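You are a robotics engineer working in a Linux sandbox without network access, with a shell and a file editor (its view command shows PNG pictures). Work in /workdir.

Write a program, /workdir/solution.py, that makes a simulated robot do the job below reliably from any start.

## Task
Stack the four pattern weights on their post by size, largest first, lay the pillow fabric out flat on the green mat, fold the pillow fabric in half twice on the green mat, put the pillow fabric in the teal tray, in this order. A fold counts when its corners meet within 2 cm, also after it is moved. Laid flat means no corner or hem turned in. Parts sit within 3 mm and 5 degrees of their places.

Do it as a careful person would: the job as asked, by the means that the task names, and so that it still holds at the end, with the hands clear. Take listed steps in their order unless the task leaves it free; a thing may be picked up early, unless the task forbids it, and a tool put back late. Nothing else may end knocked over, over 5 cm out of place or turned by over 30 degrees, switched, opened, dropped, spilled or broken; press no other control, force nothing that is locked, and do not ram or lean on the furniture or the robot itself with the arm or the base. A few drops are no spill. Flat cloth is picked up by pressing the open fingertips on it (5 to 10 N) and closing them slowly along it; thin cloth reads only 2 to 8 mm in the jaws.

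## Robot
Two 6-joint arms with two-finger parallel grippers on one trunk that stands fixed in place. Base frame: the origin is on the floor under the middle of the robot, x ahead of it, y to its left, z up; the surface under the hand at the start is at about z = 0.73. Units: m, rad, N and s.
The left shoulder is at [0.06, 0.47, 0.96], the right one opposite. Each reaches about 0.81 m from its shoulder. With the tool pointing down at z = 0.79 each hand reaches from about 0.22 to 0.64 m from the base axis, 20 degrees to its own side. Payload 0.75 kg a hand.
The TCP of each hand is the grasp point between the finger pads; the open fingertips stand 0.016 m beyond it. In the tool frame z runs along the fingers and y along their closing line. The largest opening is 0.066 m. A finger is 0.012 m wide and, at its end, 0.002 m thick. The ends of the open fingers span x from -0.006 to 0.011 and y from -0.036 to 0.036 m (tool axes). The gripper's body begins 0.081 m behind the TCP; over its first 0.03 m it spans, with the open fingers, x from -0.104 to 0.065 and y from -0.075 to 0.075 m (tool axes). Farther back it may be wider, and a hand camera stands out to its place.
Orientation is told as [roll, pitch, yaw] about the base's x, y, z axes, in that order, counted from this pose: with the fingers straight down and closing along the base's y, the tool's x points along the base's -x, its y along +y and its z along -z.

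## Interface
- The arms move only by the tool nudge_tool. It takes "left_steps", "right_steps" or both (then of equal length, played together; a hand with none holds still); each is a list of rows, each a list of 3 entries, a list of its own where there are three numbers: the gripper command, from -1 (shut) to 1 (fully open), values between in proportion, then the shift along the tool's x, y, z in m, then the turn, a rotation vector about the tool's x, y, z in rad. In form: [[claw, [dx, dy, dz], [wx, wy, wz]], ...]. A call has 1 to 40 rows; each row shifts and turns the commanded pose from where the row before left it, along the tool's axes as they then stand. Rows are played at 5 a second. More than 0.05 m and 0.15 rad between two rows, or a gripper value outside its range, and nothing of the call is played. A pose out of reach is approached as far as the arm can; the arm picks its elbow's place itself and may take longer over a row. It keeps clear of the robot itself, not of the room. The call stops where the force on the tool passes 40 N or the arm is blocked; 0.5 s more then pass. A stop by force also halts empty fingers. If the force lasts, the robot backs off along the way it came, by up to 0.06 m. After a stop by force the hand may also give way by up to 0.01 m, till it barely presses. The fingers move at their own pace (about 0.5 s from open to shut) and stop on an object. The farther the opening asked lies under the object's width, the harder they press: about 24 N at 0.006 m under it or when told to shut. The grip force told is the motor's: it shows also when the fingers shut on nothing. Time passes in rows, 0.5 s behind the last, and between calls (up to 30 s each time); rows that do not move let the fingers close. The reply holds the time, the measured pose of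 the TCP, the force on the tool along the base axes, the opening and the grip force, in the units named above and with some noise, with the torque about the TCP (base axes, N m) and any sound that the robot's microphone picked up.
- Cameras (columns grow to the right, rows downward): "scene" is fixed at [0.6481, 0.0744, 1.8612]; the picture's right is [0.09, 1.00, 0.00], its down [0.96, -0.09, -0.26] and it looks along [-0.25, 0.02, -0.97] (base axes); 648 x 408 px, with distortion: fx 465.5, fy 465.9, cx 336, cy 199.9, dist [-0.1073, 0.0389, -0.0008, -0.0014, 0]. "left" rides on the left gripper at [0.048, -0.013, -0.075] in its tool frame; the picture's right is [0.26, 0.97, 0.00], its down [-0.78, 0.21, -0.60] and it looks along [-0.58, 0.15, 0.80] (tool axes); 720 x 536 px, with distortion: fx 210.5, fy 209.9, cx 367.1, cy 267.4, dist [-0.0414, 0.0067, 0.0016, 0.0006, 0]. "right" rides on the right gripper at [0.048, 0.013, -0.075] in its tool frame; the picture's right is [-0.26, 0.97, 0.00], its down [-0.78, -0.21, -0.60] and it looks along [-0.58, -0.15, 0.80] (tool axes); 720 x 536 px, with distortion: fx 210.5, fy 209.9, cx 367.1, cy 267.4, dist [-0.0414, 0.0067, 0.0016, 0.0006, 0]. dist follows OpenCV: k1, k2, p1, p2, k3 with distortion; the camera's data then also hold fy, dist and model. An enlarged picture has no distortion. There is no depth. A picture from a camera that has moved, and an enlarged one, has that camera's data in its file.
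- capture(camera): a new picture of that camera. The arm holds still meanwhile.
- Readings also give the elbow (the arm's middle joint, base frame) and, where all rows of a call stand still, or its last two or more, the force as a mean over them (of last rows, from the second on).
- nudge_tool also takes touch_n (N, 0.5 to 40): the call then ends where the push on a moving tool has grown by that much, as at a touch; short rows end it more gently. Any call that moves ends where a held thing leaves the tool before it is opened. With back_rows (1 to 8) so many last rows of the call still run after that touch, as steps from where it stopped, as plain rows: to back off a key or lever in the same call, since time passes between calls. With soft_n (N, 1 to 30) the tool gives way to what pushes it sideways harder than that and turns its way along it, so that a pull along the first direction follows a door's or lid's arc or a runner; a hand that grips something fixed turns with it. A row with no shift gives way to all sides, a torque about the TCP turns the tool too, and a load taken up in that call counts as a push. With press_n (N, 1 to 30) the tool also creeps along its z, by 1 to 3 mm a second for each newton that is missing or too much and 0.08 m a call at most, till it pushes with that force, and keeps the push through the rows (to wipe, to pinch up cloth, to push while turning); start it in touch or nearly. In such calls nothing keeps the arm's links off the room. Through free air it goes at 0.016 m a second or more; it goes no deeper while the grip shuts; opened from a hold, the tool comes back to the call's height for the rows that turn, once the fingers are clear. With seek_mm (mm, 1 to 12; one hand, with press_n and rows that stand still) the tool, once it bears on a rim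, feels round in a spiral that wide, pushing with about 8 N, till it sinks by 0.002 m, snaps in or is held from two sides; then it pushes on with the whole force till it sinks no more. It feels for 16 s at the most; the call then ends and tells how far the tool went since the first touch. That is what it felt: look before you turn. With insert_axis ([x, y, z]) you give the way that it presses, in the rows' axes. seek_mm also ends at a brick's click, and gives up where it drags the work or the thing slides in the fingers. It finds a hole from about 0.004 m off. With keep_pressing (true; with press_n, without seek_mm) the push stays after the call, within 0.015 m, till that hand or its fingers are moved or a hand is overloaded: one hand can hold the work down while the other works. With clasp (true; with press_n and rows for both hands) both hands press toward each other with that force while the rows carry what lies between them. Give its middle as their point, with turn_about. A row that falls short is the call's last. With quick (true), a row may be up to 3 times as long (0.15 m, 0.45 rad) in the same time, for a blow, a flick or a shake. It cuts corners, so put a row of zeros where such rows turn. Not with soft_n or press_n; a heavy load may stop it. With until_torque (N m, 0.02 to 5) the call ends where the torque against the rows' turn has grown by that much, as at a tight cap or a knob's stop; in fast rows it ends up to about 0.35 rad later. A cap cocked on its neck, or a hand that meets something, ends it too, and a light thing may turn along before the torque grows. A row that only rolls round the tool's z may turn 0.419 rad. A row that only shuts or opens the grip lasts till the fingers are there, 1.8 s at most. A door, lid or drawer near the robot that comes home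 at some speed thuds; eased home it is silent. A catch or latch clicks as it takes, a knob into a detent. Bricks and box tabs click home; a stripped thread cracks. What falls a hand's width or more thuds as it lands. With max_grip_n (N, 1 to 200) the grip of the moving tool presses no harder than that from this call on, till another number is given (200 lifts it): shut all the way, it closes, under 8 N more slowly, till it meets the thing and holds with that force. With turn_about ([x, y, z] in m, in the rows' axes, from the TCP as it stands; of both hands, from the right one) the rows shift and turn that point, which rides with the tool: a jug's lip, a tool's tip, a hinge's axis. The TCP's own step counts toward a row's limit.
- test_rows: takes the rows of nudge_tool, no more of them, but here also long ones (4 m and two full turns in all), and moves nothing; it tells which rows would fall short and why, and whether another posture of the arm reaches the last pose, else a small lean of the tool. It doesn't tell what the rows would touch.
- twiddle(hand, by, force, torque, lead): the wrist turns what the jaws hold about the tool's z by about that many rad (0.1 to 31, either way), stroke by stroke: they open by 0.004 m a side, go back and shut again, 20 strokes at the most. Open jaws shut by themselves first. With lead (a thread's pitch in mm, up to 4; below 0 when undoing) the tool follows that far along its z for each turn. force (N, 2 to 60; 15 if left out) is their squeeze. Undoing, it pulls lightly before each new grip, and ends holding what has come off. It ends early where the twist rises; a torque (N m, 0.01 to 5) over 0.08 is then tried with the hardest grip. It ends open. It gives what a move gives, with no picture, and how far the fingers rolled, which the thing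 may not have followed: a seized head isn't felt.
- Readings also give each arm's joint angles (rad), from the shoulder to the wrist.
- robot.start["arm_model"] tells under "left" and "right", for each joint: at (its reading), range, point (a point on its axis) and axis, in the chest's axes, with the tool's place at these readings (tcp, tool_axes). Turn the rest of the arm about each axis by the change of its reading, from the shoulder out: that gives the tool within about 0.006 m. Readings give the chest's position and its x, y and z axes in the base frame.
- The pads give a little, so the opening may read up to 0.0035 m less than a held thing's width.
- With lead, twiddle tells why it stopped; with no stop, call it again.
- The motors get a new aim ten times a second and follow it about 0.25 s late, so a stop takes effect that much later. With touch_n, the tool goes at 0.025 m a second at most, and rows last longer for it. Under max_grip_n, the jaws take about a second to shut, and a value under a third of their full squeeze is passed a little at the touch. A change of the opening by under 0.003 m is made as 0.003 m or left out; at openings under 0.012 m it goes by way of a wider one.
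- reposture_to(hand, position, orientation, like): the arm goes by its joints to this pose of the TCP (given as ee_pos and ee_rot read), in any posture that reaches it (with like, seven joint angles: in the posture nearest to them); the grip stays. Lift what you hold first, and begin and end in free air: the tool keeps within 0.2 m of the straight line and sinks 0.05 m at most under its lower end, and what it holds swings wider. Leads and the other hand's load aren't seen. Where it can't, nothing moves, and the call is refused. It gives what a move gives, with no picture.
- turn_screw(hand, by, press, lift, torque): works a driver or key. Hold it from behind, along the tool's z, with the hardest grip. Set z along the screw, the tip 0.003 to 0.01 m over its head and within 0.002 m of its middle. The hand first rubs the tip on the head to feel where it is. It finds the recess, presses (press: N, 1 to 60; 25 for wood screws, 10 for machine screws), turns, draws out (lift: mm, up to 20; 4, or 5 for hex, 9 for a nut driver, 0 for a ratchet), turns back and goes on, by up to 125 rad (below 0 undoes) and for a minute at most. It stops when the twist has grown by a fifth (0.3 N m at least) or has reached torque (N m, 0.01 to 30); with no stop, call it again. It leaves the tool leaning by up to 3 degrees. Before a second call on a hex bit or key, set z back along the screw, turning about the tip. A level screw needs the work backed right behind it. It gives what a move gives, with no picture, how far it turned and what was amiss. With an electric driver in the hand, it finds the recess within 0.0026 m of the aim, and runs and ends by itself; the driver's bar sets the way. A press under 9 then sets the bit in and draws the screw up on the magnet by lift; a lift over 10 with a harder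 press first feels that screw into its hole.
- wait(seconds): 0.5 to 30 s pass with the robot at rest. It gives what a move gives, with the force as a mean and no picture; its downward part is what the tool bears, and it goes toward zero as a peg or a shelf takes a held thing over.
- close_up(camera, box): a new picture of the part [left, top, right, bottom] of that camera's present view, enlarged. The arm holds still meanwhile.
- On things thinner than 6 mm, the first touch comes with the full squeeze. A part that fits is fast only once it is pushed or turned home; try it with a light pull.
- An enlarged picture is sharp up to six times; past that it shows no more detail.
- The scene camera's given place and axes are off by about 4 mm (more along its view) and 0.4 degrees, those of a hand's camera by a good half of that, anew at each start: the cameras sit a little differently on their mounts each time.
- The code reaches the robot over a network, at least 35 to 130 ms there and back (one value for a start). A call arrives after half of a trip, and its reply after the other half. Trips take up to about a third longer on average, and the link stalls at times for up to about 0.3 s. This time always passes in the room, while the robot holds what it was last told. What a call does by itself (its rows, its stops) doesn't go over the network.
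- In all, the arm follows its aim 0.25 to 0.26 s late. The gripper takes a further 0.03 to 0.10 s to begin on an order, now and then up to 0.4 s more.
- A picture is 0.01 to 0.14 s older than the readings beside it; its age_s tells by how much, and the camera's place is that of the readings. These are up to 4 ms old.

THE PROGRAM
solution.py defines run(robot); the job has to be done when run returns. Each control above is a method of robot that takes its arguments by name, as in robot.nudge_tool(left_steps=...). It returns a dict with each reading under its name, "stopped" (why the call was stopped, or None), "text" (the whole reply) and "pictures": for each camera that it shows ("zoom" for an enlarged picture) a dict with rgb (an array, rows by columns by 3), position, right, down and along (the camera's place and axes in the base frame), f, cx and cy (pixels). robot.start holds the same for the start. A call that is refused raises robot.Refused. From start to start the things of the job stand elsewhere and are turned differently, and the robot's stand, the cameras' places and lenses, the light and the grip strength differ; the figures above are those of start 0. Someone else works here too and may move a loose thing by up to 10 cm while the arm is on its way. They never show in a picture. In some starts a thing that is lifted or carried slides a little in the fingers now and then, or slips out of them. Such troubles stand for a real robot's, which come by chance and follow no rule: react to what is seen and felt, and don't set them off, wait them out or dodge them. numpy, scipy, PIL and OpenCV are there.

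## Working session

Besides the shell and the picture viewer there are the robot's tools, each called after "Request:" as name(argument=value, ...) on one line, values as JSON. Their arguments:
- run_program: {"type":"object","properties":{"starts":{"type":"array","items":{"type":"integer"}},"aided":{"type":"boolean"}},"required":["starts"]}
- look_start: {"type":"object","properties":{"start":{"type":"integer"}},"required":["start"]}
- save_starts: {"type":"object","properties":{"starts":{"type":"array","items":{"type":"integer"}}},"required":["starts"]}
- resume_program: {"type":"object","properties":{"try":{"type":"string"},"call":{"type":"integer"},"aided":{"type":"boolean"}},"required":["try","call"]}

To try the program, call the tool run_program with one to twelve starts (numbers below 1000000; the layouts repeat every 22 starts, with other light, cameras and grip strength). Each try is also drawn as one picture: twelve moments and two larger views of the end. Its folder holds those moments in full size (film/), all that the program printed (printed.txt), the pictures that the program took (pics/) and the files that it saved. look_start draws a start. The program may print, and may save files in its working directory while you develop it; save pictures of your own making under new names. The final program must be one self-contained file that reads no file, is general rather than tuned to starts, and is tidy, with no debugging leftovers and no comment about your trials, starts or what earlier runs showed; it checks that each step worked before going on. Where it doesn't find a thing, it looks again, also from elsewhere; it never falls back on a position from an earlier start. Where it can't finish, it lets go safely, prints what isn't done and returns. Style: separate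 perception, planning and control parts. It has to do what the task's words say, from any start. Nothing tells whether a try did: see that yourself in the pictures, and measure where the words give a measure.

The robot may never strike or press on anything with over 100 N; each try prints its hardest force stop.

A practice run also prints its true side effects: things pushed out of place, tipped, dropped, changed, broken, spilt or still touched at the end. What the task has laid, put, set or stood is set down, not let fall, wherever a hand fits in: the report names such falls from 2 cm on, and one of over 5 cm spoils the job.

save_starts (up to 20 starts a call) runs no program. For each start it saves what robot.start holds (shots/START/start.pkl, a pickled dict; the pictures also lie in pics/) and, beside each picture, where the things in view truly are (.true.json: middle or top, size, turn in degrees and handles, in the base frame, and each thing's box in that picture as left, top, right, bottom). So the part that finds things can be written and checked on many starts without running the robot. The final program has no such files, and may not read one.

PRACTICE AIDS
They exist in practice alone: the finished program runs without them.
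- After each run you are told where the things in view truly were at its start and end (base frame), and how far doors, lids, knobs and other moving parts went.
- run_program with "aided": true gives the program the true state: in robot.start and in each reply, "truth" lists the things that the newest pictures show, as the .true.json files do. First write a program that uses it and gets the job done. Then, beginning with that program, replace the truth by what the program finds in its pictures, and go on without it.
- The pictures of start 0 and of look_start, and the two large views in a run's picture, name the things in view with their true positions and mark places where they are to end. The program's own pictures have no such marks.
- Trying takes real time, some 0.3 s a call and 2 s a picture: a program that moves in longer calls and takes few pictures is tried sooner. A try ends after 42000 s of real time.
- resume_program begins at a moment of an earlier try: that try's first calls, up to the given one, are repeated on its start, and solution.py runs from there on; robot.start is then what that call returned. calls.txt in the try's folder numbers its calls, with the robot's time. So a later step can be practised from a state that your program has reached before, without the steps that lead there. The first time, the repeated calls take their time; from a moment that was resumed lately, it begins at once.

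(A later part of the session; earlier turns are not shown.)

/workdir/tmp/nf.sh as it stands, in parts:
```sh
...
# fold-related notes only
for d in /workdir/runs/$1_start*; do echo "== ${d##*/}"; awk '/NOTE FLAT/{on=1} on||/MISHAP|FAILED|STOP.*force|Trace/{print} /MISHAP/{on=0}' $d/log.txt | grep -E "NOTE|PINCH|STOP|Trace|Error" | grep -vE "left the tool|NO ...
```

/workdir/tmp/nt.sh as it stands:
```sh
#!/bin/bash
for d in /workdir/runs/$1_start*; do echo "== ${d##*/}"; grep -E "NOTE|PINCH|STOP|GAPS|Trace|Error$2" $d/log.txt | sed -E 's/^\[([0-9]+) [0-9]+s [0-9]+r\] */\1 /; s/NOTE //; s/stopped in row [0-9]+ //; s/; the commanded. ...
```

```bash
cd /workdir; for s in 57 58 59 60 61 62 63 64 65 66 67 68; do echo "== $s"; grep -hE "NOTE (FLAT|MISHAP|FAILED|DONE|beyond|gap|in )|Error" runs/151_start$s/log.txt | sed -E 's/^\[([0-9]+) [0-9]+s [0-9]+r\] (NOTE )?/\1 /; s/MISHAP (the )?//; s/fabric.s //' | cut -c1-110 | tr '\n' '|'; echo; done
```

```text
== 57
117 FLAT 166 -1.0|193 jaws get no clean hold of all layers|401 FLAT 575 -1.0|418 corners do not meet|666 fabric shows no long hem|862 fabric shows no long hem|1005 fabric shows no long hem|1014 FAILED time|
== 58
177 FLAT 250 -1.0|231 beyond [[-3,4],[-1,2],[0,1]] [[12,4],[7,11],[0,1],[-4,2]]|246 gap 17 [15,-2,8] true 21 [[16,-4,14],[10,6,1],[3,-4,2],[-1,-2,2]]|261 gap 16 [2,4,16] true 17 [[2,2,15],[11,8,1],[3,-2,2],[0,-2,3]]|279 gap 10 [1,1,10] true 14 [[0,-2,4],[11,6,1],[4,-4,2],[2,-5,3]]|283 a hand was stopped on its way|470 FLAT 705 1.0|524 beyond [[-24,10],[-23,8],[-21,7]] [[132,97],[-8,7],[-24,7],[42,15]]|524 strip's end has fallen beyond the other one|551 no corner of the fabric hangs free|583 no corner of the fabric hangs free|761 FLAT 1168 1.0|813 beyond [[-2,5],[-2,5],[0,4]] [[7,8],[8,8],[-2,3],[2,8]]|829 packet's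 corners do not lie open on each other|856 no corner of the fabric hangs free|888 no corner of the fabric hangs free|920 no corner of the fabric hangs free|929 FAILED time|
== 59
152 FLAT 207 -1.0|205 beyond [[0,0],[1,-1],[1,-1]] [[24,0],[3,2],[0,-3],[8,2]]|220 gap 27 [26,0,10] true 28 [[25,-2,15],[4,2,1],[1,-3,1],[9,2,5]]|236 gap 20 [9,3,19] true 16 [[7,0,16],[5,2,1],[0,-2,2],[6,3,5]]|252 gap 17 [7,2,16] true 16 [[6,0,17],[5,2,1],[0,-2,2],[6,2,5]]|266 gap 7 [3,-2,7] true 7 [[1,-2,4],[4,4,1],[0,-1,2],[5,3,3]]|270 a hand was stopped on its way|563 FLAT 802 1.0|627 beyond [[-16,4],[-16,3],[1,-8]] [[5,-3],[-4,1],[-16,1],[-3,-8]]|627 strip's end has fallen beyond the other one|654 no corner of the fabric hangs free|686 no corner of the fabric hangs free|718 no corner of the fabric hangs free|750 no corner of the fabric hangs free|796 no corner of the fabric hangs free|863 no corner of the fabric hangs free|902 no corner of the fabric hangs free|976 no corner of the fabric hangs free|1050 no corner of the fabric hangs free|1059 FAILED time|
== 60
118 FLAT 162 -1.0|210 beyond [[-5,7],[-4,5],[-4,5]] [[21,8],[6,8],[-6,6],[5,20]]|225 packet's corners do not lie open on each other|390 an arm cannot take its posture|529 FLAT 748 -1.0|609 jaws get no clean hold of all layers|671 an arm cannot take its posture|743 an arm cannot take its posture|941 an arm cannot take its posture|1003 an arm cannot take its posture|1035 no corner of the fabric hangs free|1053 FAILED time|
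== 61
134 FLAT 202 1.0|188 beyond [[-28,7],[-28,7],[-18,2]] [[-29,6],[-19,11],[1,-2],[-19,1]]|188 strip's end has fallen beyond the other one|215 no corner of the fabric hangs free|411 FLAT 639 1.0|490 jaws get no clean hold of all layers|613 no corner of the fabric hangs free|848 fabric shows no long hem|957 FAILED time|
== 62
130 FLAT 184 -1.0|197 beyond [[0,3],[1,1],[1,1]] [[149,65],[10,9],[0,0],[86,21]]|212 packet's corners do not lie open on each other|512 FLAT 769 -1.0|566 beyond [[-2,2],[-1,0],[0,-1]] [[-1,-1],[13,4],[19,3],[22,-4]]|581 gap 19 [18,3,5] true 22 [[1,-1,7],[14,3,6],[19,1,11],[22,-4,1]]|597 gap 11 [9,3,7] true 24 [[1,-1,7],[10,3,6],[12,1,12],[23,-4,1]]|613 gap 11 [8,4,7] true 24 [[1,-1,6],[9,4,5],[10,3,12],[23,-4,1]]|627 gap 13 [11,4,6] true 24 [[0,-1,4],[9,4,4],[17,2,4],[24,-3,1]]|643 gap 11 [9,4,5] true 24 [[-1,-1,4],[8,5,3],[12,3,4],[23,-3,1]]|647 a hand was stopped on its way|805 a corner has slipped out|923 a corner has slipped out|953 no corner of the fabric hangs free|1032 FAILED time|
== 63
119 FLAT 156 -1.0|173 beyond [[0,2],[1,1],[2,0]] [[21,-8],[13,-1],[0,0],[-3,17]]|188 packet's corners do not lie open on each other|402 FLAT 564 -1.0|435 a hand was stopped on its way|439 FAILED an arm is held up|
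== 64
241 FLAT 338 -1.0|295 beyond [[-4,4],[-4,4],[8,-2]] [[5,13],[7,-1],[-4,3],[2,15]]|310 gap 15 [7,9,5] true 18 [[9,8,13],[11,-5,4],[1,-2,3],[5,11,11]]|325 gap 19 [4,10,4] true 19 [[4,10,12],[12,-5,4],[0,-2,3],[4,11,10]]|340 packet's corners do not lie open on each other|525 FLAT 752 1.0|579 beyond [[-24,4],[-24,4],[-23,2]] [[0,-4],[-12,8],[-25,2],[-1,-4]]|579 strip's end has fallen beyond the other one|606 no corner of the fabric hangs free|638 no corner of the fabric hangs free|670 no corner of the fabric hangs free|702 no corner of the fabric hangs free|734 no corner of the fabric hangs free|769 no corner of the fabric hangs free|803 no corner of the fabric hangs free|877 no corner of the fabric hangs free|951 no corner of the fabric hangs free|1025 no corner of the fabric hangs free|1034 FAILED time|
== 65
791 fabric does not lie flat|805 FLAT 1090 1.0|858 beyond [[-29,11],[-28,10],[18,-8]] [[-30,9],[-12,14],[29,2],[-19,8]]|858 strip's end has fallen beyond the other one|885 no corner of the fabric hangs free|1052 FLAT 1470 1.0|1105 beyond [[-26,18],[-25,16],[21,-3]] [[-28,16],[-17,14],[9,8],[2,25]]|1105 strip's end has fallen beyond the other one|1109 FAILED time|
== 66
131 a corner has slipped out|380 fabric shows no long hem|709 FLAT 1060 1.0|763 beyond [[-31,12],[-30,10],[29,-16]] [[-32,10],[-17,9],[-1,3],[-25,6]]|763 strip's end has fallen beyond the other one|790 no corner of the fabric hangs free|822 no corner of the fabric hangs free|896 no corner of the fabric hangs free|970 no corner of the fabric hangs free|979 FAILED time|
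== 67
200 FLAT 281 -1.0|261 beyond [[-1,2],[0,0],[2,0]] [[21,-4],[7,4],[-2,-1],[9,1]]|276 gap 27 [23,-3,15] true 25 [[22,-5,12],[8,4,1],[0,-2,1],[10,0,8]]|292 gap 9 [6,-1,7] true 13 [[7,-3,12],[8,4,1],[1,-2,1],[8,-1,8]]|306 gap 8 [3,-5,5] true 11 [[5,-4,6],[7,5,1],[0,-1,1],[8,-4,4]]|310 a hand was stopped on its way|557 fabric shows no long hem|1029 FAILED time|
== 68
106 FLAT 153 -1.0|160 beyond [[-1,4],[1,1],[3,0]] [[20,-3],[9,6],[1,0],[-2,4]]|175 gap 25 [20,-8,13] true 23 [[20,-10,10],[10,2,1],[2,-4,3],[0,0,3]]|190 gap 14 [6,-3,13] true 15 [[5,-5,12],[7,6,1],[-1,-1,2],[-1,-2,3]]|205 gap 12 [7,-7,8] true 16 [[7,-8,5],[7,7,1],[-1,1,2],[-1,-1,2]]|209 a hand was stopped on its way|777 fabric does not lie flat|992 FAILED time|
```

```bash
cd /workdir; python3 tmp/f3.py 151; cat tmp/f2.py; python3 tmp/f2.py 151; for s in 57 60 61; do grep -hE "NOTE near|PINCHED|MISHAP" runs/151_start$s/log.txt | sed -E 's/^\[([0-9]+) [0-9]+s [0-9]+r\] (NOTE )?/\1 /' | tr '\n' '|' | grep -oE "near[^M]*MISHAP" | cut -c1-300; done; tail -qn1 runs/151_start*/log.txt
```

```text
start58 0:[  0,  0] 2:[  1,  0] 4:[  0,  3] 6:[  1,  3] 14:[  0,  2]
start58 0:[  0,  0] 2:[  1,  0] 4:[  1, -1] 14:[ 23, -8]
start58 0:[  0,  0] 2:[  1, -1] 4:[  0, -4] 6:[  1, -4]
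start59 0:[  0,  0] 4:[  0,  1] 13:[ -2, -1]
start59 0:[  0,  0] 2:[ -1,  0] 4:[ -1, -1] 6:[  1, -1] 13:[ 15, -3]
start60 0:[  0,  0] 16:[  4,  6]
start61 0:[  0,  0] 2:[ -1, -1] 4:[  0,  0] 6:[  1, -1] 14:[ 26, -7]
start62 0:[  0,  0] 3:[  0, -1] 5:[  0,  3] 15:[  0,  2]
start62 0:[  0,  0] 4:[  1,  1] 6:[  1,  0] 14:[  0,  0]
start63 0:[  0,  0] 4:[  0,  1] 6:[ -1,  0]
start64 0:[  0,  0] 4:[  0,  5] 14:[  3,  4]
start64 0:[  0,  0] 2:[  0, -1] 14:[ 24, -5]
start65 0:[  0,  0] 2:[  3,  0] 4:[  5, -4] 13:[ 29,-10]
start65 0:[  0,  0] 2:[  1,  0] 4:[  1, -4] 6:[  1, -3] 13:[ 24,-18]
start66 0:[  0,  0] 2:[  2, -2] 6:[  3, -3] 14:[ 30,-14]
start67 0:[  0,  0] 2:[  1,  0] 4:[  1,  1] 6:[  1,  0] 14:[  1,  1]
start68 0:[  0,  0] 2:[  1,  1] 4:[  2,  4] 6:[  2,  3] 14:[  0,  3]
import sys,re; sys.path.insert(0,'/workdir')
from ld import *
ss=lambda v:'['+','.join(f'{x:3.0f}' for x in v)+']'
for r in sum((runs(p+'_*') for p in sys.argv[1:]),[]):
    L=open(f'runs/{r}/log.txt').read().splitlines()
    if not any('NOTE end' in l for l in L): continue
    V=views(r); off=state(r)['keep']['off']; num=lambda l:int(l[1:].split()[0])
    C=lambda v:1000*(np.array(v.truth['pillow fabric']['own_corners'])+off)
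    for l in L:
        if 'NOTE near' not in l: continue
        n=num(l); e=next((num(x) for x in L if 'NOTE end' in x and n<num(x)<n+60),None)
        if e is None: continue
        C0=C([v for v in V if v.n<=n][-1]); k=np.argsort(C0[:,0]); mv=sorted(k[:2],key=lambda i:C0[i,0]); c0,c3=mv; c1,c2=sorted(k[2:],key=lambda i:abs(i-c0)==2)
        pv=[v for v in V if n<v.n<e and v.hand]; sh=[v for v in V if e<v.n<e+8 and v.hand][:3]
        if len(sh)<3: continue
        h=sh[0].hand; a=unit(np.r_[(C0[c2]-C0[c3])[:2],0]); R=np.array([a,-SIDE[h]*np.r_[leftward(a[:2]),0],UP])
        g=[v for v in pv if v.hand==h][-1]; T=lambda v,hh=h:1000*v.tips[hh].point; F=C(sh[2]); S=C(sh[0])
        print(r[:3],r.split('start')[1],n,h[0],len(pv),'o',round(1e4*g.opening[h]),round(1e4*pv[-1].opening[OTHER[h]]),'pre3',ss(R@(C0[c3]-T(g)))[:8],'0',ss(R@(C0[c0]-T(g)))[:8],'held3',ss(R@(C(g)[c3]-T(g))),'0',ss(R@(C(g)[c0]-T(g))),'hand',ss(R@(T(sh[0])-S[c2])),'3',ss(R@(S[c3]-T(sh[0]))),'end3',ss(R@(F[c3]-F[c2])),'0',ss(R@(F[c0]-F[c2])),'1',ss(R@(F[c1]-F[c2]))[:8])
151 58 205 r 2 o 23 32 pre3 [-41,-23 0 [-50,-15 held3 [ -0, -9, 31] 0 [ -0,-12,  0] hand [-57, 15, 19] 3 [ 11, -8, 29] end3 [  4,  1,  1] 0 [-21,  5, 22] 1 [ -7,  9
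151 58 498 l 2 o 23 29 pre3 [-36,-13 0 [-51,  1 held3 [  1,  4, -0] 0 [-50, 23,  2] hand [-58, 13, 15] 3 [  0,  4, -1] end3 [-60, 19, 18] 0 [-144,108,  7] 1 [-16,  1
151 58 789 l 2 o 26 35 pre3 [-23,-13 0 [-45,-14 held3 [  0,-14, 28] 0 [ -2, -5, 19] hand [-58, 18, 18] 3 [ 10,-13, 25] end3 [ -6,  4,  1] 0 [-17,  2,  8] 1 [-10,  6
151 59 180 r 2 o 29 50 pre3 [-39,-17 0 [-46,-14 held3 [ -0, -6, 32] 0 [ -0,-15, -1] hand [-62, 15, 19] 3 [ 10, -7, 29] end3 [ -9,  4,  4] 0 [-38,  2, 21] 1 [ -4,  4
151 59 594 l 3 o 27 32 pre3 [-36,-23 0 [-48,-15 held3 [  1,-17, 30] 0 [ -1,-14, -1] hand [-55, 16, 18] 3 [  9,-21, 25] end3 [-14, -8,  1] 0 [-24, -3, 12] 1 [-12,  1
151 61 162 l 2 o 38 40 pre3 [-39,-20 0 [-47,-21 held3 [ -2, -1, 17] 0 [ -1,-16,  1] hand [-58, 14, 20] 3 [  4, -2, 16] end3 [ -9,  5,  8] 0 [-32, -4, 21] 1 [-11, -3
151 62 161 r 3 o 23 46 pre3 [-39,-14 0 [-46,-11 held3 [ -1,  6, 14] 0 [-47, 17,-10] hand [-57, 17, 19] 3 [  4,  5, 14] end3 [-86, 18, 11] 0 [-150, 63,  4] 1 [-10,  8
151 62 540 r 2 o 23 46 pre3 [-35,-17 0 [-44,-18 held3 [ -2, -7, 26] 0 [  1, -7, -3] hand [-62,  9, 15] 3 [  7, -6, 25] end3 [-14,  4, -2] 0 [-21,  3, 12] 1 [-23, -5
151 64 269 r 2 o 23 48 pre3 [-31,-15 0 [-45,-13 held3 [ -5,-13, 26] 0 [ -4,-12, 20] hand [-63, 19, 15] 3 [  5,-13, 26] end3 [ -6, 14,  7] 0 [-10, 10, 11] 1 [-13, -2
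151 64 553 l 2 o 25 42 pre3 [-26,-18 0 [-45,-16 held3 [  1,-19, 28] 0 [ -3,-18, 26] hand [-64, 14, 15] 3 [ 10,-20, 24] end3 [-25, -4, -1] 0 [-28, -6,  5] 1 [-12,  7
151 65 833 l 2 o 27 35 pre3 [-30,-16 0 [-43,-19 held3 [  1,-13, 26] 0 [  0,-12, -2] hand [-62, 15, 18] 3 [  9,-13, 20] end3 [-24,  6,  3] 0 [-64,  2, 27] 1 [-11, -0
151 65 1080 l 2 o 26 38 pre3 [-31,-17 0 [-44,-17 held3 [  2,-11, 26] 0 [  1,-12, -1] hand [-61,  9, 18] 3 [  9, -9, 24] end3 [ -8,  4,  1] 0 [-36, -1, 26] 1 [-28, 11
151 66 737 l 2 o 23 40 pre3 [-32,-25 0 [-41,-23 held3 [  0,  7, 25] 0 [ -1, -1, 13] hand [-62, 11, 15] 3 [ 10,  3, 23] end3 [-16,  2,  8] 0 [-30, -3,  9] 1 [ -6, -3
151 67 228 r 3 o 24 33 pre3 [-38,-15 0 [-46,-12 held3 [ -4, -4, 31] 0 [ -2,-11, -1] hand [-58, 16, 20] 3 [  7, -5, 29] end3 [-10,  2,  6] 0 [-32, -0, 20] 1 [ -8,  6
151 68 134 r 2 o 26 35 pre3 [-40,-13 0 [-47,-11 held3 [ -3, -2, 29] 0 [ -1,-11, -1] hand [-58, 19, 18] 3 [ 11, -2, 27] end3 [  2,  5,  1] 0 [-23,  0, 14] 1 [ -8,  7
near [-12,5,0]|153 PINCHED left 0.0035|154 PINCHED right 0.0082|162 PINCHED right 0.0019|170 PINCHED right 0.0019|179 PINCHED right 0.0019|189 PINCHED right 0.0019|193 MISHAP
near [-12,-1,-1]|154 PINCHED left 0.0019|155 PINCHED right 0.0023|166 PINCHED left 0.0017|177 PINCHED left 0.0021|188 PINCHED left 0.0025|225 MISHAP
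near [-4,-5,-1]|562 PINCHED left 0.0017|563 PINCHED right 0.0023|574 PINCHED left 0.0015|584 PINCHED left 0.0019|594 PINCHED left 0.0011|604 PINCHED left 0.0015|609 MISHAP
near [-8,1,-1]|167 PINCHED left 0.0038|168 PINCHED right 0.004|188 MISHAP
near [-16,-1,0]|448 PINCHED left 0.0021|449 PINCHED right 0.0036|459 PINCHED left 0.0021|468 PINCHED left 0.0021|477 PINCHED left 0.0019|486 PINCHED left 0.0021|490 MISHAP
[1014 1483s 5794r] end
[929 1456s 4460r] end
[1059 1500s 4085r] end
[1053 1459s 5395r] end
[957 1471s 5282r] end
[1032 1534s 5518r] end
[439 625s 2438r] end
[1034 1499s 3806r] end
[1109 1569s 5450r] end
[979 1473s 4820r] end
[1029 1553s 5669r] end
[992 1483s 5243r] end
```

```bash
cd /workdir && python3 tmp/q.py 151_start61 178-188 | cut -c1-210; python3 tmp/q.py 151_start67 250-261 | cut -c1-210; cat src/50_rig.py
```

```text
178 [0.49 1.23 1.96][0.49 0.08 0.81] [ 0.63  1.29 -1.05][ 0.49 -0.06  0.82]
179 [0.49 1.23 1.96][0.49 0.08 0.81] [0.02 1.42 0.02][ 0.15 -0.21  1.02]
180 [2.3  0.09 3.08][0.45 0.09 0.85] [0.02 1.43 0.02][ 0.15 -0.21  1.02]
181 [2.28 0.09 3.07][0.49 0.08 0.75] [0.02 1.43 0.02][ 0.15 -0.21  1.02]
182 [2.29 0.11 3.04][0.49 0.08 0.75] [0.02 1.43 0.02][ 0.15 -0.21  1.02]
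183 [2.26 0.1  3.07][0.49 0.08 0.75] [0.02 1.43 0.02][ 0.15 -0.21  1.02]
184 [2.33 0.09 3.  ][0.49 0.09 0.81] [0.02 1.43 0.02][ 0.15 -0.21  1.02]
185 [3.   0.1  3.06][0.16 0.22 0.97] [0.02 1.43 0.02][ 0.15 -0.21  1.02]
250 [0.52 1.25 2.03][0.47 0.06 0.81] [ 0.57  1.29 -1.07][ 0.47 -0.07  0.82]
252 [0.   1.39 0.05][0.14 0.21 1.01] [ 0.57  1.29 -1.07][ 0.47 -0.07  0.82]
253 [-0.    1.39  0.05][0.14 0.21 1.01] [ 0.01  1.36 -0.74][ 0.44 -0.07  0.86]
254 [-0.    1.39  0.05][0.14 0.21 1.01] [ 0.01  1.22 -0.79][ 0.48 -0.07  0.76]
255 [-0.    1.39  0.05][0.14 0.21 1.01] [ 0.01  1.22 -0.78][ 0.48 -0.07  0.75]
256 [-0.    1.39  0.05][0.14 0.21 1.01] [ 0.01  1.23 -0.78][ 0.48 -0.07  0.75]
257 [-0.    1.39  0.05][0.14 0.21 1.01] [ 0.01  1.39 -0.79][ 0.48 -0.07  0.81]
258 [-0.    1.39  0.05][0.14 0.21 1.01] [ 0.01  1.43 -0.01][ 0.15 -0.22  1.02]
# ========================================================================= control

class Rig:
    """The robot, moved by true fingertip poses and seen through calibrated cameras."""

    ROWS_A_SECOND = 5
    ROWS_A_CALL = 40
    # Friction leaves each joint about this far behind its command (rad), and weight this far beyond.
    LAG = np.array([0.003, 0.010, 0.008, 0.002, 0.003, 0.004])
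    DROOP = np.array([0.0, 0.010, 0.008, 0.0, 0.0, 0.0])

    def __init__(self, robot):
        self.robot = robot
        self.reading = start = robot.start
        chest = Pose(np.array(start["chest position"]), np.array(start["chest axes"]).T)
        self.arms = {hand: ArmModel(start["arm_model"][hand], chest) for hand in HANDS}
        self.gains = {name: colour_gains(View(start["pictures"][name])) for name in ("scene", *HANDS)}
        self.cameras = {name: View(start["pictures"][name], gains) for name, gains in self.gains.items()}
        self.scene = self.cameras["scene"]
        self.command = {hand: self.read_pose(hand) for hand in HANDS}
        self.aim = {hand: self.angles(hand) for hand in HANDS}
        self.lead = {hand: np.zeros(6) for hand in HANDS}
        self.jaws = {hand: FULL_OPENING for hand in HANDS}
        self.adrift = set(HANDS)
        for hand, arm in self.arms.items():
            tool, camera = self.read_pose(hand), self.cameras[hand].pose
            arm.mount = Pose((camera.point - tool.point) @ tool.axes - FINGERTIP, tool.axes.T @ camera.axes)

    # ---- readings

    def read_pose(self, hand):
        axes = Rotation.from_euler("xyz", self.reading[hand + "_ee_rot"]).as_matrix() @ TOOL_DOWN
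        return Pose(np.array(self.reading[hand + "_ee_pos"]), axes)

    def angles(self, hand):
        """The joint angles, refined by the pose reading, which has more digits."""
        arm = self.arms[hand]
        told = np.array(self.reading[hand + "_joint angles"])[arm.JOINTS]
        refined, miss = arm.solve(self.read_pose(hand), told, arm.read_pose, ease=0.0, bent=False)
        return refined if miss < 3e-4 else told

    def tip(self, hand):
        return self.arms[hand].tip_pose(self.angles(hand))

    def goal(self, hand):
        """The fingertip pose last asked for."""
        return self.arms[hand].tip_pose(self.aim[hand])

    def miss(self, hand):
        return np.clip(self.goal(hand).point - self.tip(hand).point, -0.006, 0.006)

    def opening(self, hand):
        return self.reading[hand + "_opening"]

    def holds(self, hand):
        return self.jaws[hand] < self.opening(hand) - 0.0012

    def push(self, hand):
        """How hard the hand bears down."""
        return self.reading[hand + "_wrist_force"][2]

    # ---- cameras

    def view(self, camera, around):
        """A camera's whole picture, or an enlarged one of the part around some points."""
        if around is None:
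            picture = self.robot.capture(camera=camera)["pictures"][camera]
        else:
            picture = self.robot.close_up(camera=camera, box=self.cameras[camera].box_around(around))["pictures"]["zoom"]
        view = View(picture, self.gains[camera])
        view.pose = self.cameras[camera].pose
        return view

    def hand_view(self, hand, around=None):
        self.cameras[hand].pose = self.arms[hand].camera_pose(self.angles(hand))
        return self.view(hand, around)

    def scene_view(self, around=None):
        return self.view("scene", around)

    # ---- motion

    def move(self, paths, speed=0.2, jaws=None, rest=0, **options):
        """Lead the fingertips of one or both hands through poses, in step; False if stopped on the way."""
        arms = [self.arms[hand] for hand in paths]
        rows = [np.array([self.aim[hand] for hand in paths])]
        for goals in zip(*([path] if isinstance(path, Pose) else path for path in paths.values())):
            rows.extend(plan_leg(arms, rows[-1], goals, speed / self.ROWS_A_SECOND))
        return self.follow(dict(zip(paths, np.swapaxes(rows[1:] + rows[-1:] * rest, 0, 1))), jaws, **options)

    def steer(self, hand, pose, speed=0.06):
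        """Move to a pose, aiming past it by as much as the hand has missed its last goal."""
        return self.move({hand: Pose(pose.point + self.miss(hand), pose.axes)}, speed)

    def set_jaws(self, jaws, rows=1, rest=0, **options):
        """Open or shut the jaws, evenly over some rows, with the arms still."""
        return self.play({hand: [self.command[hand]] * (rows + rest) for hand in jaws}, jaws, rows, **options)

    def follow(self, tracks, jaws=None, **options):
        """Play joint tracks, commanding each joint ahead of its aim by what friction holds it back."""
        for hand in sorted(self.adrift.intersection(tracks)):
            if self.goal(hand).point[2] > TABLE_Z + 0.025:
                self.anchor(hand, self.aim[hand])
        commands = {hand: [] for hand in tracks}
        for hand, track in tracks.items():
            for angles in track:
                self.lead[hand] = np.clip(self.lead[hand] + 3 * (angles - self.aim[hand]), -self.LAG, self.LAG)
                self.aim[hand] = angles
                commands[hand].append(self.arms[hand].read_pose(angles + self.lead[hand] - self.DROOP))
        return self.play(commands, jaws or {}, **options)

    def swing(self, hand, pose):
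        """Go to a pose in free air by the joints: rows cannot lead the wrist through its straight posture."""
        if not self.anchor(hand, self.arms[hand].solve(pose, self.aim[hand] * [1, 1, 1, 0, 1, 0], bent=False)[0]):
            raise Mishap("an arm cannot take its posture")

    def anchor(self, hand, angles):
        """Set an arm's command outright. Rows are relative to it, and it is unknown at first and after a stop."""
        pose = self.arms[hand].read_pose(angles - self.DROOP)
        orientation = Rotation.from_matrix(pose.axes @ TOOL_DOWN).as_euler("xyz")
        try:
            self.reading = self.robot.reposture_to(hand=hand, position=pose.point.tolist(),
                                                   orientation=orientation.tolist(),
                                                   like=np.insert(angles, 2, 0.0).tolist())
        except self.robot.Refused:
            log('NOTE REFUSED', traceback.format_exc()[-200:].strip().splitlines()[-1])  #dev
            return False
        self.command[hand], self.aim[hand] = pose, angles
        self.adrift.discard(hand)
        return True

    def play(self, commands, jaws, jaw_rows=None, **options):
        """Go through commanded TCP poses; False if stopped by force or by the end of the reach.

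        Soft things that settle in the jaws also end a call, so the rest is then played on."""
        total = len(next(iter(commands.values())))
        widths = {hand: np.interp(np.arange(total) + 1, [0, jaw_rows or total],
                                  [self.jaws[hand], jaws.get(hand, self.jaws[hand])]) for hand in commands}
        self.jaws.update(jaws)
        done = 0
        while done < total:
            rows, origins = self.rows_for(commands, widths, done)
            self.reading = self.robot.nudge_tool(**rows, **options)
            if not self.reading["stopped"] and "out of reach" not in self.reading["text"]:
                done = origins[-1] + 1
                continue
            log('STOP', self.reading["stopped"])  #dev
            self.adrift.update(HANDS)
            settled = re.search(r"row (\d+).*left the tool", self.reading["text"])
            for hand in commands if settled else HANDS:
                self.command[hand] = self.arms[hand].read_pose(self.angles(hand) - self.DROOP)
            if not settled:
                for hand in HANDS:
                    self.aim[hand], self.lead[hand] = self.angles(hand), np.zeros(6)
                return False
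            done = origins[min(int(settled[1]), len(origins)) - 1]
        return True

    def rows_for(self, commands, widths, first):
        """The rows of one call, from a given pose on, and the pose that each row leads toward."""
        rows, origins = {hand + "_steps": [] for hand in commands}, []
        for index in range(first, len(next(iter(commands.values())))):
            legs = {hand: (self.command[hand], poses[index]) for hand, poses in commands.items()}
            parts = 1 + int(max(max(length(end.point - begin.point) / 0.0495,
                                    length(turn_vector(begin.axes.T @ end.axes)) / 0.149)
                                for begin, end in legs.values()))
            if len(origins) + parts > self.ROWS_A_CALL:
                break
            origins += [index] * parts
            for (hand, leg), part in product(legs.items(), range(1, parts + 1)):
                last, pose = self.command[hand], blend(*leg, part / parts)
                rows[hand + "_steps"].append([float(np.clip(2 * widths[hand][index] / FULL_OPENING - 1, -1, 1)),
                                              ((pose.point - last.point) @ last.axes).round(7).tolist(),
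                                              turn_vector(last.axes.T @ pose.axes).round(7).tolist()])
                self.command[hand] = pose
        return rows, origins
```

```bash
cd /workdir && H=1 R=0.16 python3 tmp/hv.py 151 6 57:153-163 62:166-189 63:152-166 60:155,194-202,223 63:186 64:338 2>&1 | tail -1
```

```text
(no output)
```

View /workdir/tmp/a.png

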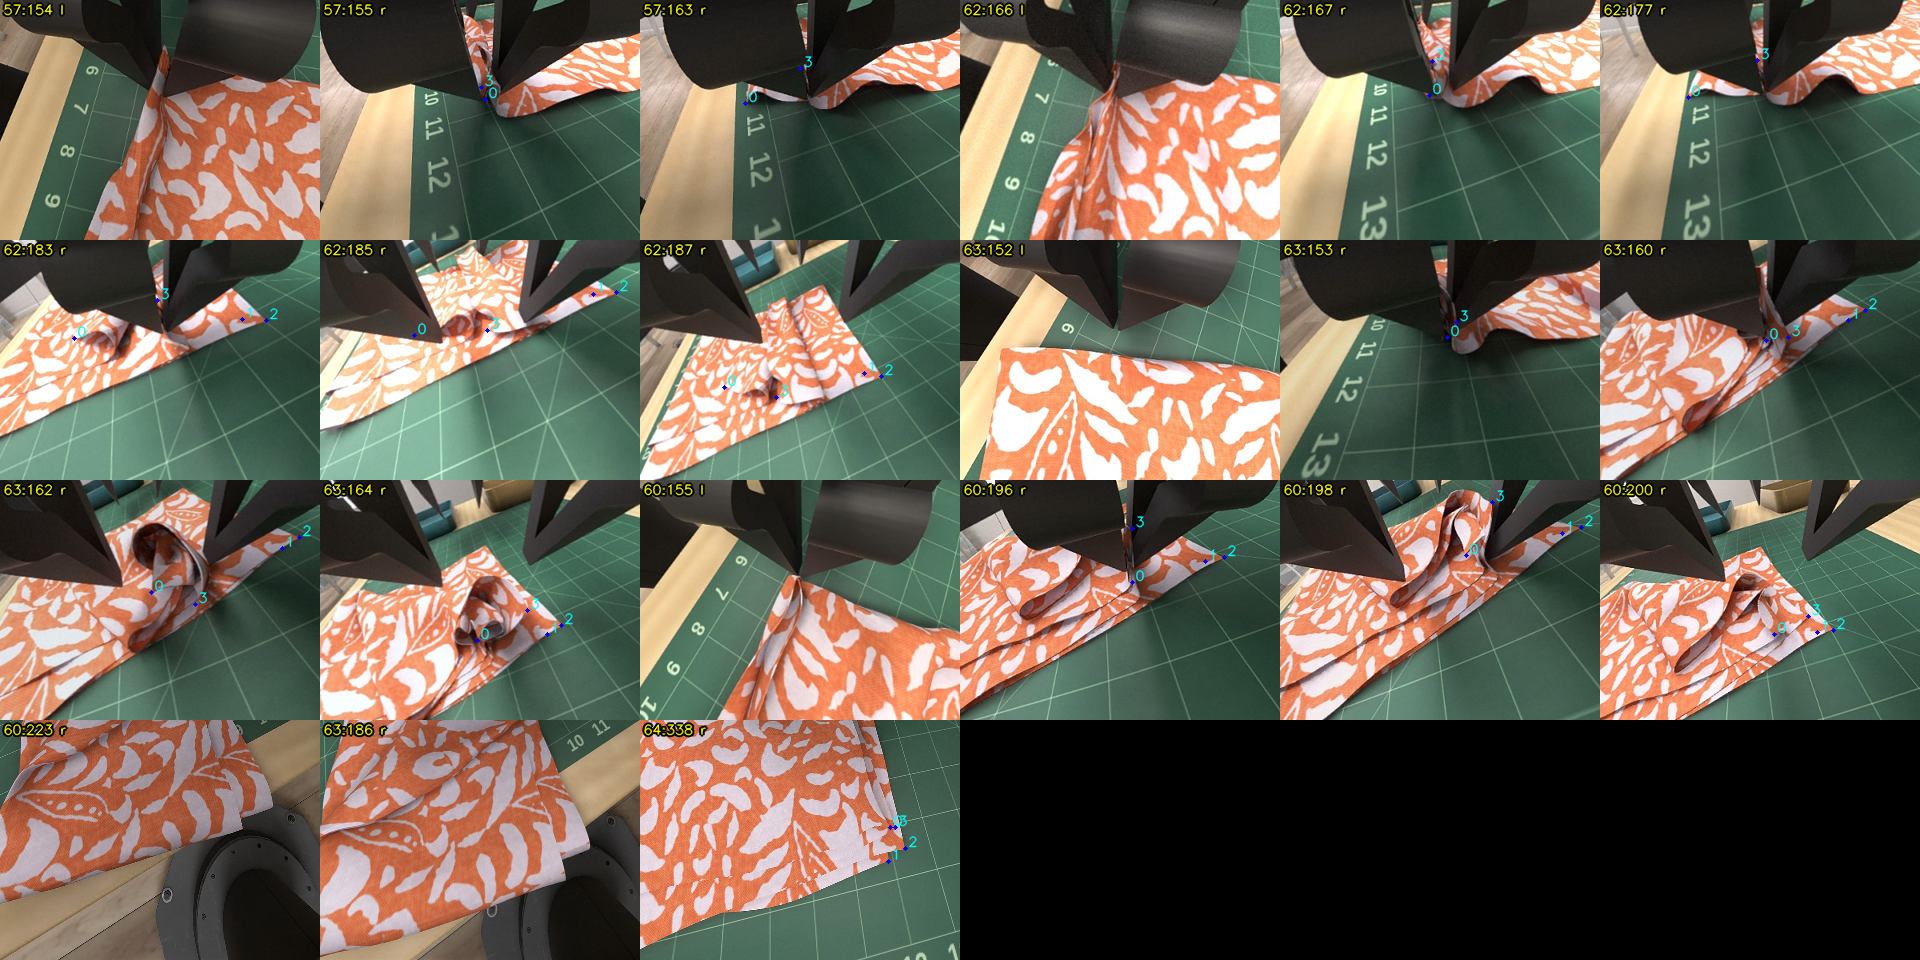

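```bash
cd /workdir && f(){ awk -v a=$2 -v b=$3 '{n=substr($1,2)+0} n>=a&&n<=b' runs/151_start$1/log.txt | grep -E "$4" | sed -E 's/^\[([0-9]+) [0-9]+s [0-9]+r\] +(NOTE )?/\1 /; s/ +/ /g' | cut -c1-${5:-170}; echo; }; f 63 146 154 "left|PINCH"; f 62 161 177 "right|PINCH"; f 61 179 185 .; f 59 627 800 "PINCH|MISH|seen|tip.*\]\[" 80 | tr '\n' '|'; f 60 225 400 "NOTE|PINCH" 70| tr '\n' '|'
```

```text
149 left [0.2864 0.0486 0.733 ] err [ 0.6 -2.8 4.5] [-0.5 -0.3 0.1] F [-0.8, 3.0, 16.1] o 0.0545 q [1.01 0.56 1.95 0.24 0.36 2.65]
150 >> nudge_tool ['stopped in row 7 (left hand): the force on the tool passed its limit at 47 N (the readings are from after the stop); the commanded pose is now the mea
150 STOP stopped in row 7 (left hand): the force on the tool passed its limit at 47 N (the readings are from after the stop); the commanded pose is now the measured one
151 PINCHED left 0.0028
152 PINCHED right 0.0032

163 right [ 0.2924 -0.0519 0.7338] err [2. 2.3 5. ] [ 0.6 -0.1 0.2] F [-4.8, -10.4, 16.5] o 0.0547 q [ 0.97 0.59 1.94 0.76 0.27 -1.24]
165 PINCHED left 0.0046
166 PINCHED right 0.0103
168 >> nudge_tool ['stopped in row 2 (right hand): the held thing left the tool; the commanded pose is now the measured one']
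168 STOP stopped in row 2 (right hand): the held thing left the tool; the commanded pose is now the measured one
169 right [ 0.3222 -0.0483 0.7341] err [2.6 4.4 3. ] [ 0.7 -0.2 0.2] F [1.0, 0.2, 3.1] o 0.0023 q [ 0.91 0.62 1.87 0.74 0.32 -1.26]
174 right [ 0.2892 -0.0521 0.7335] err [0.5 1.9 4.7] [ 0.5 -0.1 0.1] F [-3.8, -9.8, 16.6] o 0.054 q [ 0.98 0.58 1.95 0.76 0.26 -1.23]
176 PINCHED right 0.0023

182 left [0.5031 0.0669 0.7375] err [ 8.6 -13.5 21.9] [-2.1 -2.1 -0.5] F [-2.9, -1.1, 20.2] o 0.0053 q [0.71 0.79 1.67 2.3 0.11 3.03]
183 left [0.5029 0.068 0.7381] err [ 8.3 -12.4 20.1] [-1.8 -1.8 -0.5] F [1.6, -4.1, 9.9] o 0.0055 q [0.7 0.78 1.68 2.26 0.1 3.07]

627 seen 0.0378 Rectangle(middle=array([0.4245, 0.0205]), size=array([0.227 , 0.|627 MISHAP the strip's end has fallen beyond the other one|631 seen 0.0377 Rectangle(middle=array([0.4246, 0.0204]), size=array([0.227 , 0.|638 PINCHED left 0.0025|654 MISHAP no corner of the fabric hangs free|663 seen 0.0377 Rectangle(middle=array([0.4351, 0.0259]), size=array([0.2284, 0.|670 PINCHED left 0.0017|686 MISHAP no corner of the fabric hangs free|695 seen 0.0378 Rectangle(middle=array([0.4348, 0.0266]), size=array([0.228 , 0.|702 PINCHED left 0.002|718 MISHAP no corner of the fabric hangs free|727 seen 0.0377 Rectangle(middle=array([0.4483, 0.0394]), size=array([0.229 , 0.|734 PINCHED left 0.0021|750 MISHAP no corner of the fabric hangs free|759 seen 0.0377 Rectangle(middle=array([0.4484, 0.0395]), size=array([0.2289, 0.|766 PINCHED left 0.002|796 MISHAP no corner of the fabric hangs free||225 ruck [0.28, 14.0, -13.0, 0.2]|225 MISHAP the packet's corners do not lie open on each other|236 PINCHED left 0.004|248 tip [37,295,313,77][137,-3,-12]|248 89|257 tip [83,315,332,90][4,3,1]|257 35|261 PINCHED right 0.0019|267 310 l0:76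 r2:23 r c3:151|277 PINCHED left 0.0013|284 dis 403 c0:70 c0:2|298 tip [347,-27,3,365][31,110,-29]|298 -85|307 tip [335,-20,-7,347][-27,93,-41]|307 -60|316 tip [359,-24,1,375][-20,87,-30]|316 -79|325 tip [341,-24,1,352][4,103,-34]|325 -90|329 PINCHED left 0.0021|335 366 l3:86 r2:22 l c1:48|345 PINCHED right 0.0097|352 dis 124 c1:63 c0:7|366 tip [341,15,31,378][-62,-18,-14]|366 -78|375 tip [355,-3,-6,387][88,-112,-21]|375 85|384 tip [350,18,243,452][25,-12,0]|384 -45|388 PINCHED left 0.0015|390 REFUSED Refused: it found no way there; nothing moved|390 MISHAP an arm cannot take its posture||
```

```bash
cd /workdir && grep -H "STOP.*force" runs/149_*/log.txt runs/15[01]_*/log.txt | sed -E 's/runs.//; s/.log.txt//; s/ [0-9]+s [0-9]+r//; s/the force on the tool passed its limit at//; s/\(the readings.*//' ; python3 tmp/q.py 151_start63 146-152;  python3 tmp/q.py 151_start60 150-155; python3 tmp/q.py 150_start54 198-202;  python3 tmp/q.py 151_start67 230-234; sed -n 149,152p runs/151_start63/calls.txt | cut -c1-400; cat src/30_arm.py
```

```text
150_start54:[201] STOP stopped in row 4 (left hand):  47 N 
151_start58:[289] STOP stopped in row 5 (right hand):  40 N 
151_start60:[153] STOP stopped in row 5 (left hand):  52 N 
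151_start60:[165] STOP stopped in row 7 (left hand):  47 N 
151_start60:[176] STOP stopped in row 8 (left hand):  49 N 
151_start60:[187] STOP stopped in row 6 (left hand):  50 N 
151_start60:[561] STOP stopped in row 8 (left hand):  45 N 
151_start61:[476] STOP stopped in row 4 (left hand):  40 N 
151_start62:[650] STOP stopped in row 4 (right hand):  40 N 
151_start63:[150] STOP stopped in row 7 (left hand):  47 N 
146 [0.05 1.42 0.01][0.15 0.24 1.02] [ 0.02  1.42 -0.02][ 0.15 -0.22  1.01]
147 [0.17 0.68 2.73][0.28 0.09 0.87] [ 0.49  0.69 -1.23][ 0.3  -0.07  0.87]
148 [0.23 0.38 2.66][0.28 0.09 0.76] [ 0.76  0.45 -1.56][ 0.3  -0.07  0.76]
149 [0.24 0.36 2.65][0.28 0.09 0.75] [ 0.79  0.44 -1.58][ 0.3  -0.07  0.75]
150 [0.28 0.42 2.57][0.27 0.08 0.75] [ 0.72  0.48 -1.52][ 0.32 -0.06  0.75]
151 [0.27 0.4  2.56][0.31 0.09 0.76] [ 0.7   0.51 -1.51][ 0.33 -0.07  0.76]
150 [0.21 0.46 2.82][0.29 0.09 0.76] [ 0.73  0.44 -1.54][ 0.32 -0.07  0.76]
151 [0.22 0.45 2.79][0.29 0.09 0.75] [ 0.77  0.43 -1.58][ 0.31 -0.07  0.75]
152 [0.22 0.45 2.79][0.29 0.09 0.75] [ 0.76  0.43 -1.58][ 0.31 -0.07  0.75]
153 [0.25 0.49 2.74][0.28 0.09 0.75] [ 0.72  0.44 -1.56][ 0.32 -0.07  0.75]
154 [0.24 0.49 2.72][0.32 0.1  0.76] [ 0.68  0.49 -1.53][ 0.34 -0.07  0.76]
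198 [0.29 0.38 2.29][0.3  0.07 0.76] [ 0.59  0.41 -1.15][ 0.3  -0.06  0.76]
199 [0.3  0.36 2.28][0.3  0.07 0.75] [ 0.64  0.39 -1.2 ][ 0.29 -0.06  0.75]
200 [0.3  0.36 2.28][0.3  0.07 0.75] [ 0.66  0.37 -1.22][ 0.3  -0.06  0.75]
201 [0.29 0.4  2.24][0.29 0.06 0.75] [ 0.63  0.41 -1.23][ 0.29 -0.05  0.75]
202 [0.31 0.42 2.24][0.33 0.07 0.76] [ 0.61  0.44 -1.18][ 0.32 -0.06  0.76]
230 [0.33 0.42 2.22][0.29 0.07 0.75] [ 0.7   0.29 -1.14][ 0.27 -0.06  0.75]
231 [0.33 0.46 2.15][0.31 0.06 0.75] [ 0.65  0.33 -1.15][ 0.29 -0.06  0.75]
232 [0.3  0.49 2.18][0.31 0.06 0.75] [ 0.66  0.35 -1.16][ 0.3  -0.06  0.76]
149 213.7 s nudge_tool
150 215.7 s nudge_tool
151 217.7 s nudge_tool
152 217.8 s capture
# ======================================================================== planning

class ArmModel:
    """One arm's kinematics, both as its motors read and as it truly stands."""

    JOINTS = [0, 1, 3, 4, 5, 6]
    LEAST_ELBOW_BEND = 0.45
    LEAST_WRIST_BEND = 0.1
    STIFFNESS = np.array([400.0, 400.0, 400.0, 100.0, 100.0, 10.0])  # N m / rad
    # Expected size of each error: joint zeros, sag per lever, base shift and turn, camera shift and turn.
    ERROR_SIZES = np.repeat([0.015, 0.05, 0.02, 0.01, 0.015, 0.002, 0.003], [3, 3, 6, 3, 3, 3, 3])

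    def __init__(self, told, chest):
        self.zero = np.array(told["at"])[self.JOINTS]
        self.limits = np.array(told["range"])[self.JOINTS].T + [[0.025], [-0.025]]
        self.limits[0, 2] = self.LEAST_ELBOW_BEND
        self.pivots = chest.point + np.array(told["point"])[self.JOINTS] @ chest.axes.T
        self.spindles = unit(np.array(told["axis"])[self.JOINTS] @ chest.axes.T)
        self.tool = Pose(chest.point + chest.axes @ told["tcp"],
                         turn(turn_vector(chest.axes @ np.array(told["tool_axes"]).T)))
        self.shoulder = self.pivots[1]
        self.hand_length = length(self.tool.point - self.pivots[4]) + FINGERTIP[2]
        self.errors = np.zeros(len(self.ERROR_SIZES))
        self.mount = None
        self.sightings = []

    def chain(self, angles):
        """The TCP as the motors read it, with each joint's pivot and axis."""
        axes, shift, pivots, spindles = np.eye(3), np.zeros(3), [], []
        for pivot, spindle, angle in zip(self.pivots, self.spindles, angles - self.zero):
            pivots.append(axes @ pivot + shift)
            spindles.append(axes @ spindle)
            axes = axes @ turn(spindle * angle)
            shift = pivots[-1] - axes @ pivot
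        return Pose(axes @ self.tool.point + shift, axes @ self.tool.axes), np.array(pivots), np.array(spindles)

    def read_pose(self, angles):
        return self.chain(angles)[0]

    def tip_pose(self, angles, errors=None):
        """The true pose of the point between the fingertips."""
        errors = self.errors if errors is None else errors
        tool, pivots, spindles = self.chain(angles)
        arms = (tool.point + pivots[4]) / 2 - pivots
        levers = spindles[:, 1] * arms[:, 0] - spindles[:, 0] * arms[:, 1]
        tool = self.read_pose(angles + errors[:6] + errors[6:12] * levers)
        base = turn(errors[15:18])
        tip = tool.point + tool.axes @ FINGERTIP
        return Pose(self.shoulder + errors[12:15] + base @ (tip - self.shoulder), base @ tool.axes)

    def camera_pose(self, angles, errors=None):
        errors = self.errors if errors is None else errors
        tip = self.tip_pose(angles, errors)
        return Pose(tip.point + tip.axes @ (self.mount.point + errors[18:21]),
                    tip.axes @ turn(errors[21:]) @ self.mount.axes)

    def calibrate(self, angles, camera):
        """Add one true pose of the hand's camera, and fit the errors to all poses so far."""
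        self.sightings.append((angles, camera))

        def misfit(scaled):
            parts = [scaled]
            for posture, seen in self.sightings:
                model = self.camera_pose(posture, scaled * self.ERROR_SIZES)
                miss = np.r_[(model.point - seen.point) / 3e-4, turn_vector(model.axes @ seen.axes.T) / 1e-3]
                parts.append(miss / (1 + miss @ miss / 25) ** 0.25)
            return np.concatenate(parts)

        fit = least_squares(misfit, self.errors / self.ERROR_SIZES, method="lm", ftol=1e-4)
        self.errors = fit.x * self.ERROR_SIZES

    def solve(self, goal, seed, forward=None, ease=0.004, bent=True):
        """Joint angles near the seed that bring the fingertips to a pose, and how far they miss it.

        Where the wrist gets straight, a little of the hand's lean is traded for a quiet forearm (ease)
        and for a wrist that stays bent to the seed's side (bent)."""
        forward = forward or self.tip_pose
        angles, limits = np.array(seed, float), self.limits.copy()
        if bent:
            limits[int(seed[4] < 0), 4] = np.copysign(self.LEAST_WRIST_BEND, seed[4])
        weights = np.repeat([1.0, 0.1], 3)
        roll = ease * np.eye(6)[3]
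        for _ in range(40):
            pose = forward(angles)
            miss = weights * np.r_[goal.point - pose.point, turn_vector(goal.axes @ pose.axes.T)]
            _, pivots, spindles = self.chain(angles)
            slopes = np.vstack([weights[:, None] * np.c_[np.cross(spindles, pose.point - pivots), spindles].T, roll])
            for _ in range(2):
                step = np.linalg.solve(slopes.T @ slopes + 1e-5 * np.eye(6), slopes.T @ np.r_[miss, -roll @ angles])
                slopes[:, np.where(step > 0, angles >= limits[1], angles <= limits[0])] = 0
            moved = np.clip(angles + step * min(1, 0.4 / max(np.abs(step).max(), 1e-9)), *limits)
            if np.abs(moved - angles).max() < 1e-4:
                break
            angles = moved
        return angles, float(length(miss))

    def pressing(self, pose, seed, push):
        """The pose to aim at, so that the soft joints press the fingertips straight down where they stand."""
        angles = self.solve(pose, seed)[0]
        _, pivots, spindles = self.chain(angles)
        return self.tip_pose(angles - push * np.cross(spindles, pose.point - pivots)[:, 2] / self.STIFFNESS)

    def overreach(self, point, axes):
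        """By how much the wrist would have to go beyond its reach."""
        lowest = self.limits[1, 1] - 0.025
        stretched = [(lowest, bend) for bend in np.linspace(1.7, 0.7, 6)] + [(lowest - k / 6, 0.7) for k in range(1, 8)]
        tips = [self.tip_pose(np.array([bearing(self.outward(point)), lift, bend, 0, 0.5, 0])) for lift, bend in stretched]
        farthest = np.array([tip.point - self.hand_length * tip.axes[:, 2] for tip in tips]) - self.shoulder
        wrist = point - self.hand_length * axes[..., 2] - self.shoulder
        return length(wrist[..., :2]) - np.interp(wrist[..., 2], farthest[:, 2], length(farthest[:, :2]))

    def within(self, place, radius):
        """A place, drawn in toward the shoulder if it lies farther out than a radius."""
        return self.shoulder[:2] + self.outward(place) * min(radius, length(place[:2] - self.shoulder[:2]))

    def outward(self, place):
        return unit(np.asarray(place)[:2] - self.shoulder[:2])


def plan_leg(arms, angles, goals, stride):
    """Rows of joint angles that lead arms straight to their goals, in step.

    The rows lie closer together where the big joints would turn too fast to keep up with each other."""
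    legs = [(arm.tip_pose(start), goal) for arm, start, goal in zip(arms, angles, goals)]
    count = max(max(length(end.point - begin.point) / stride, length(turn_vector(begin.axes.T @ end.axes)) / 0.125, 1)
                for begin, end in legs)
    rows = [angles]
    for share in np.linspace(0, 1, int(count + 1.95))[1:]:
        rows.append([arm.solve(blend(*leg, share), seed)[0] for arm, leg, seed in zip(arms, legs, rows[-1])])
    clock = np.r_[0, np.cumsum(np.maximum(np.abs(np.diff(rows, axis=0))[..., :3].max((1, 2)) / 0.14, 1))]
    return interp1d(clock, rows, axis=0)(np.linspace(0, clock[-1], int(clock[-1] + 1.8))[1:])


def hand_axes(facing, lean=0.0, toward=None):
    """Tool axes for a hand that points down, its camera looking along `facing` and its jaws across
    that; the fingers then lean by an angle toward `toward` (by default, the way that it faces)."""
    toward = facing if toward is None else toward
    return turn(-lean * np.r_[leftward(unit(toward)), 0]) @ turn(bearing(facing) * UP) @ TOOL_DOWN
```

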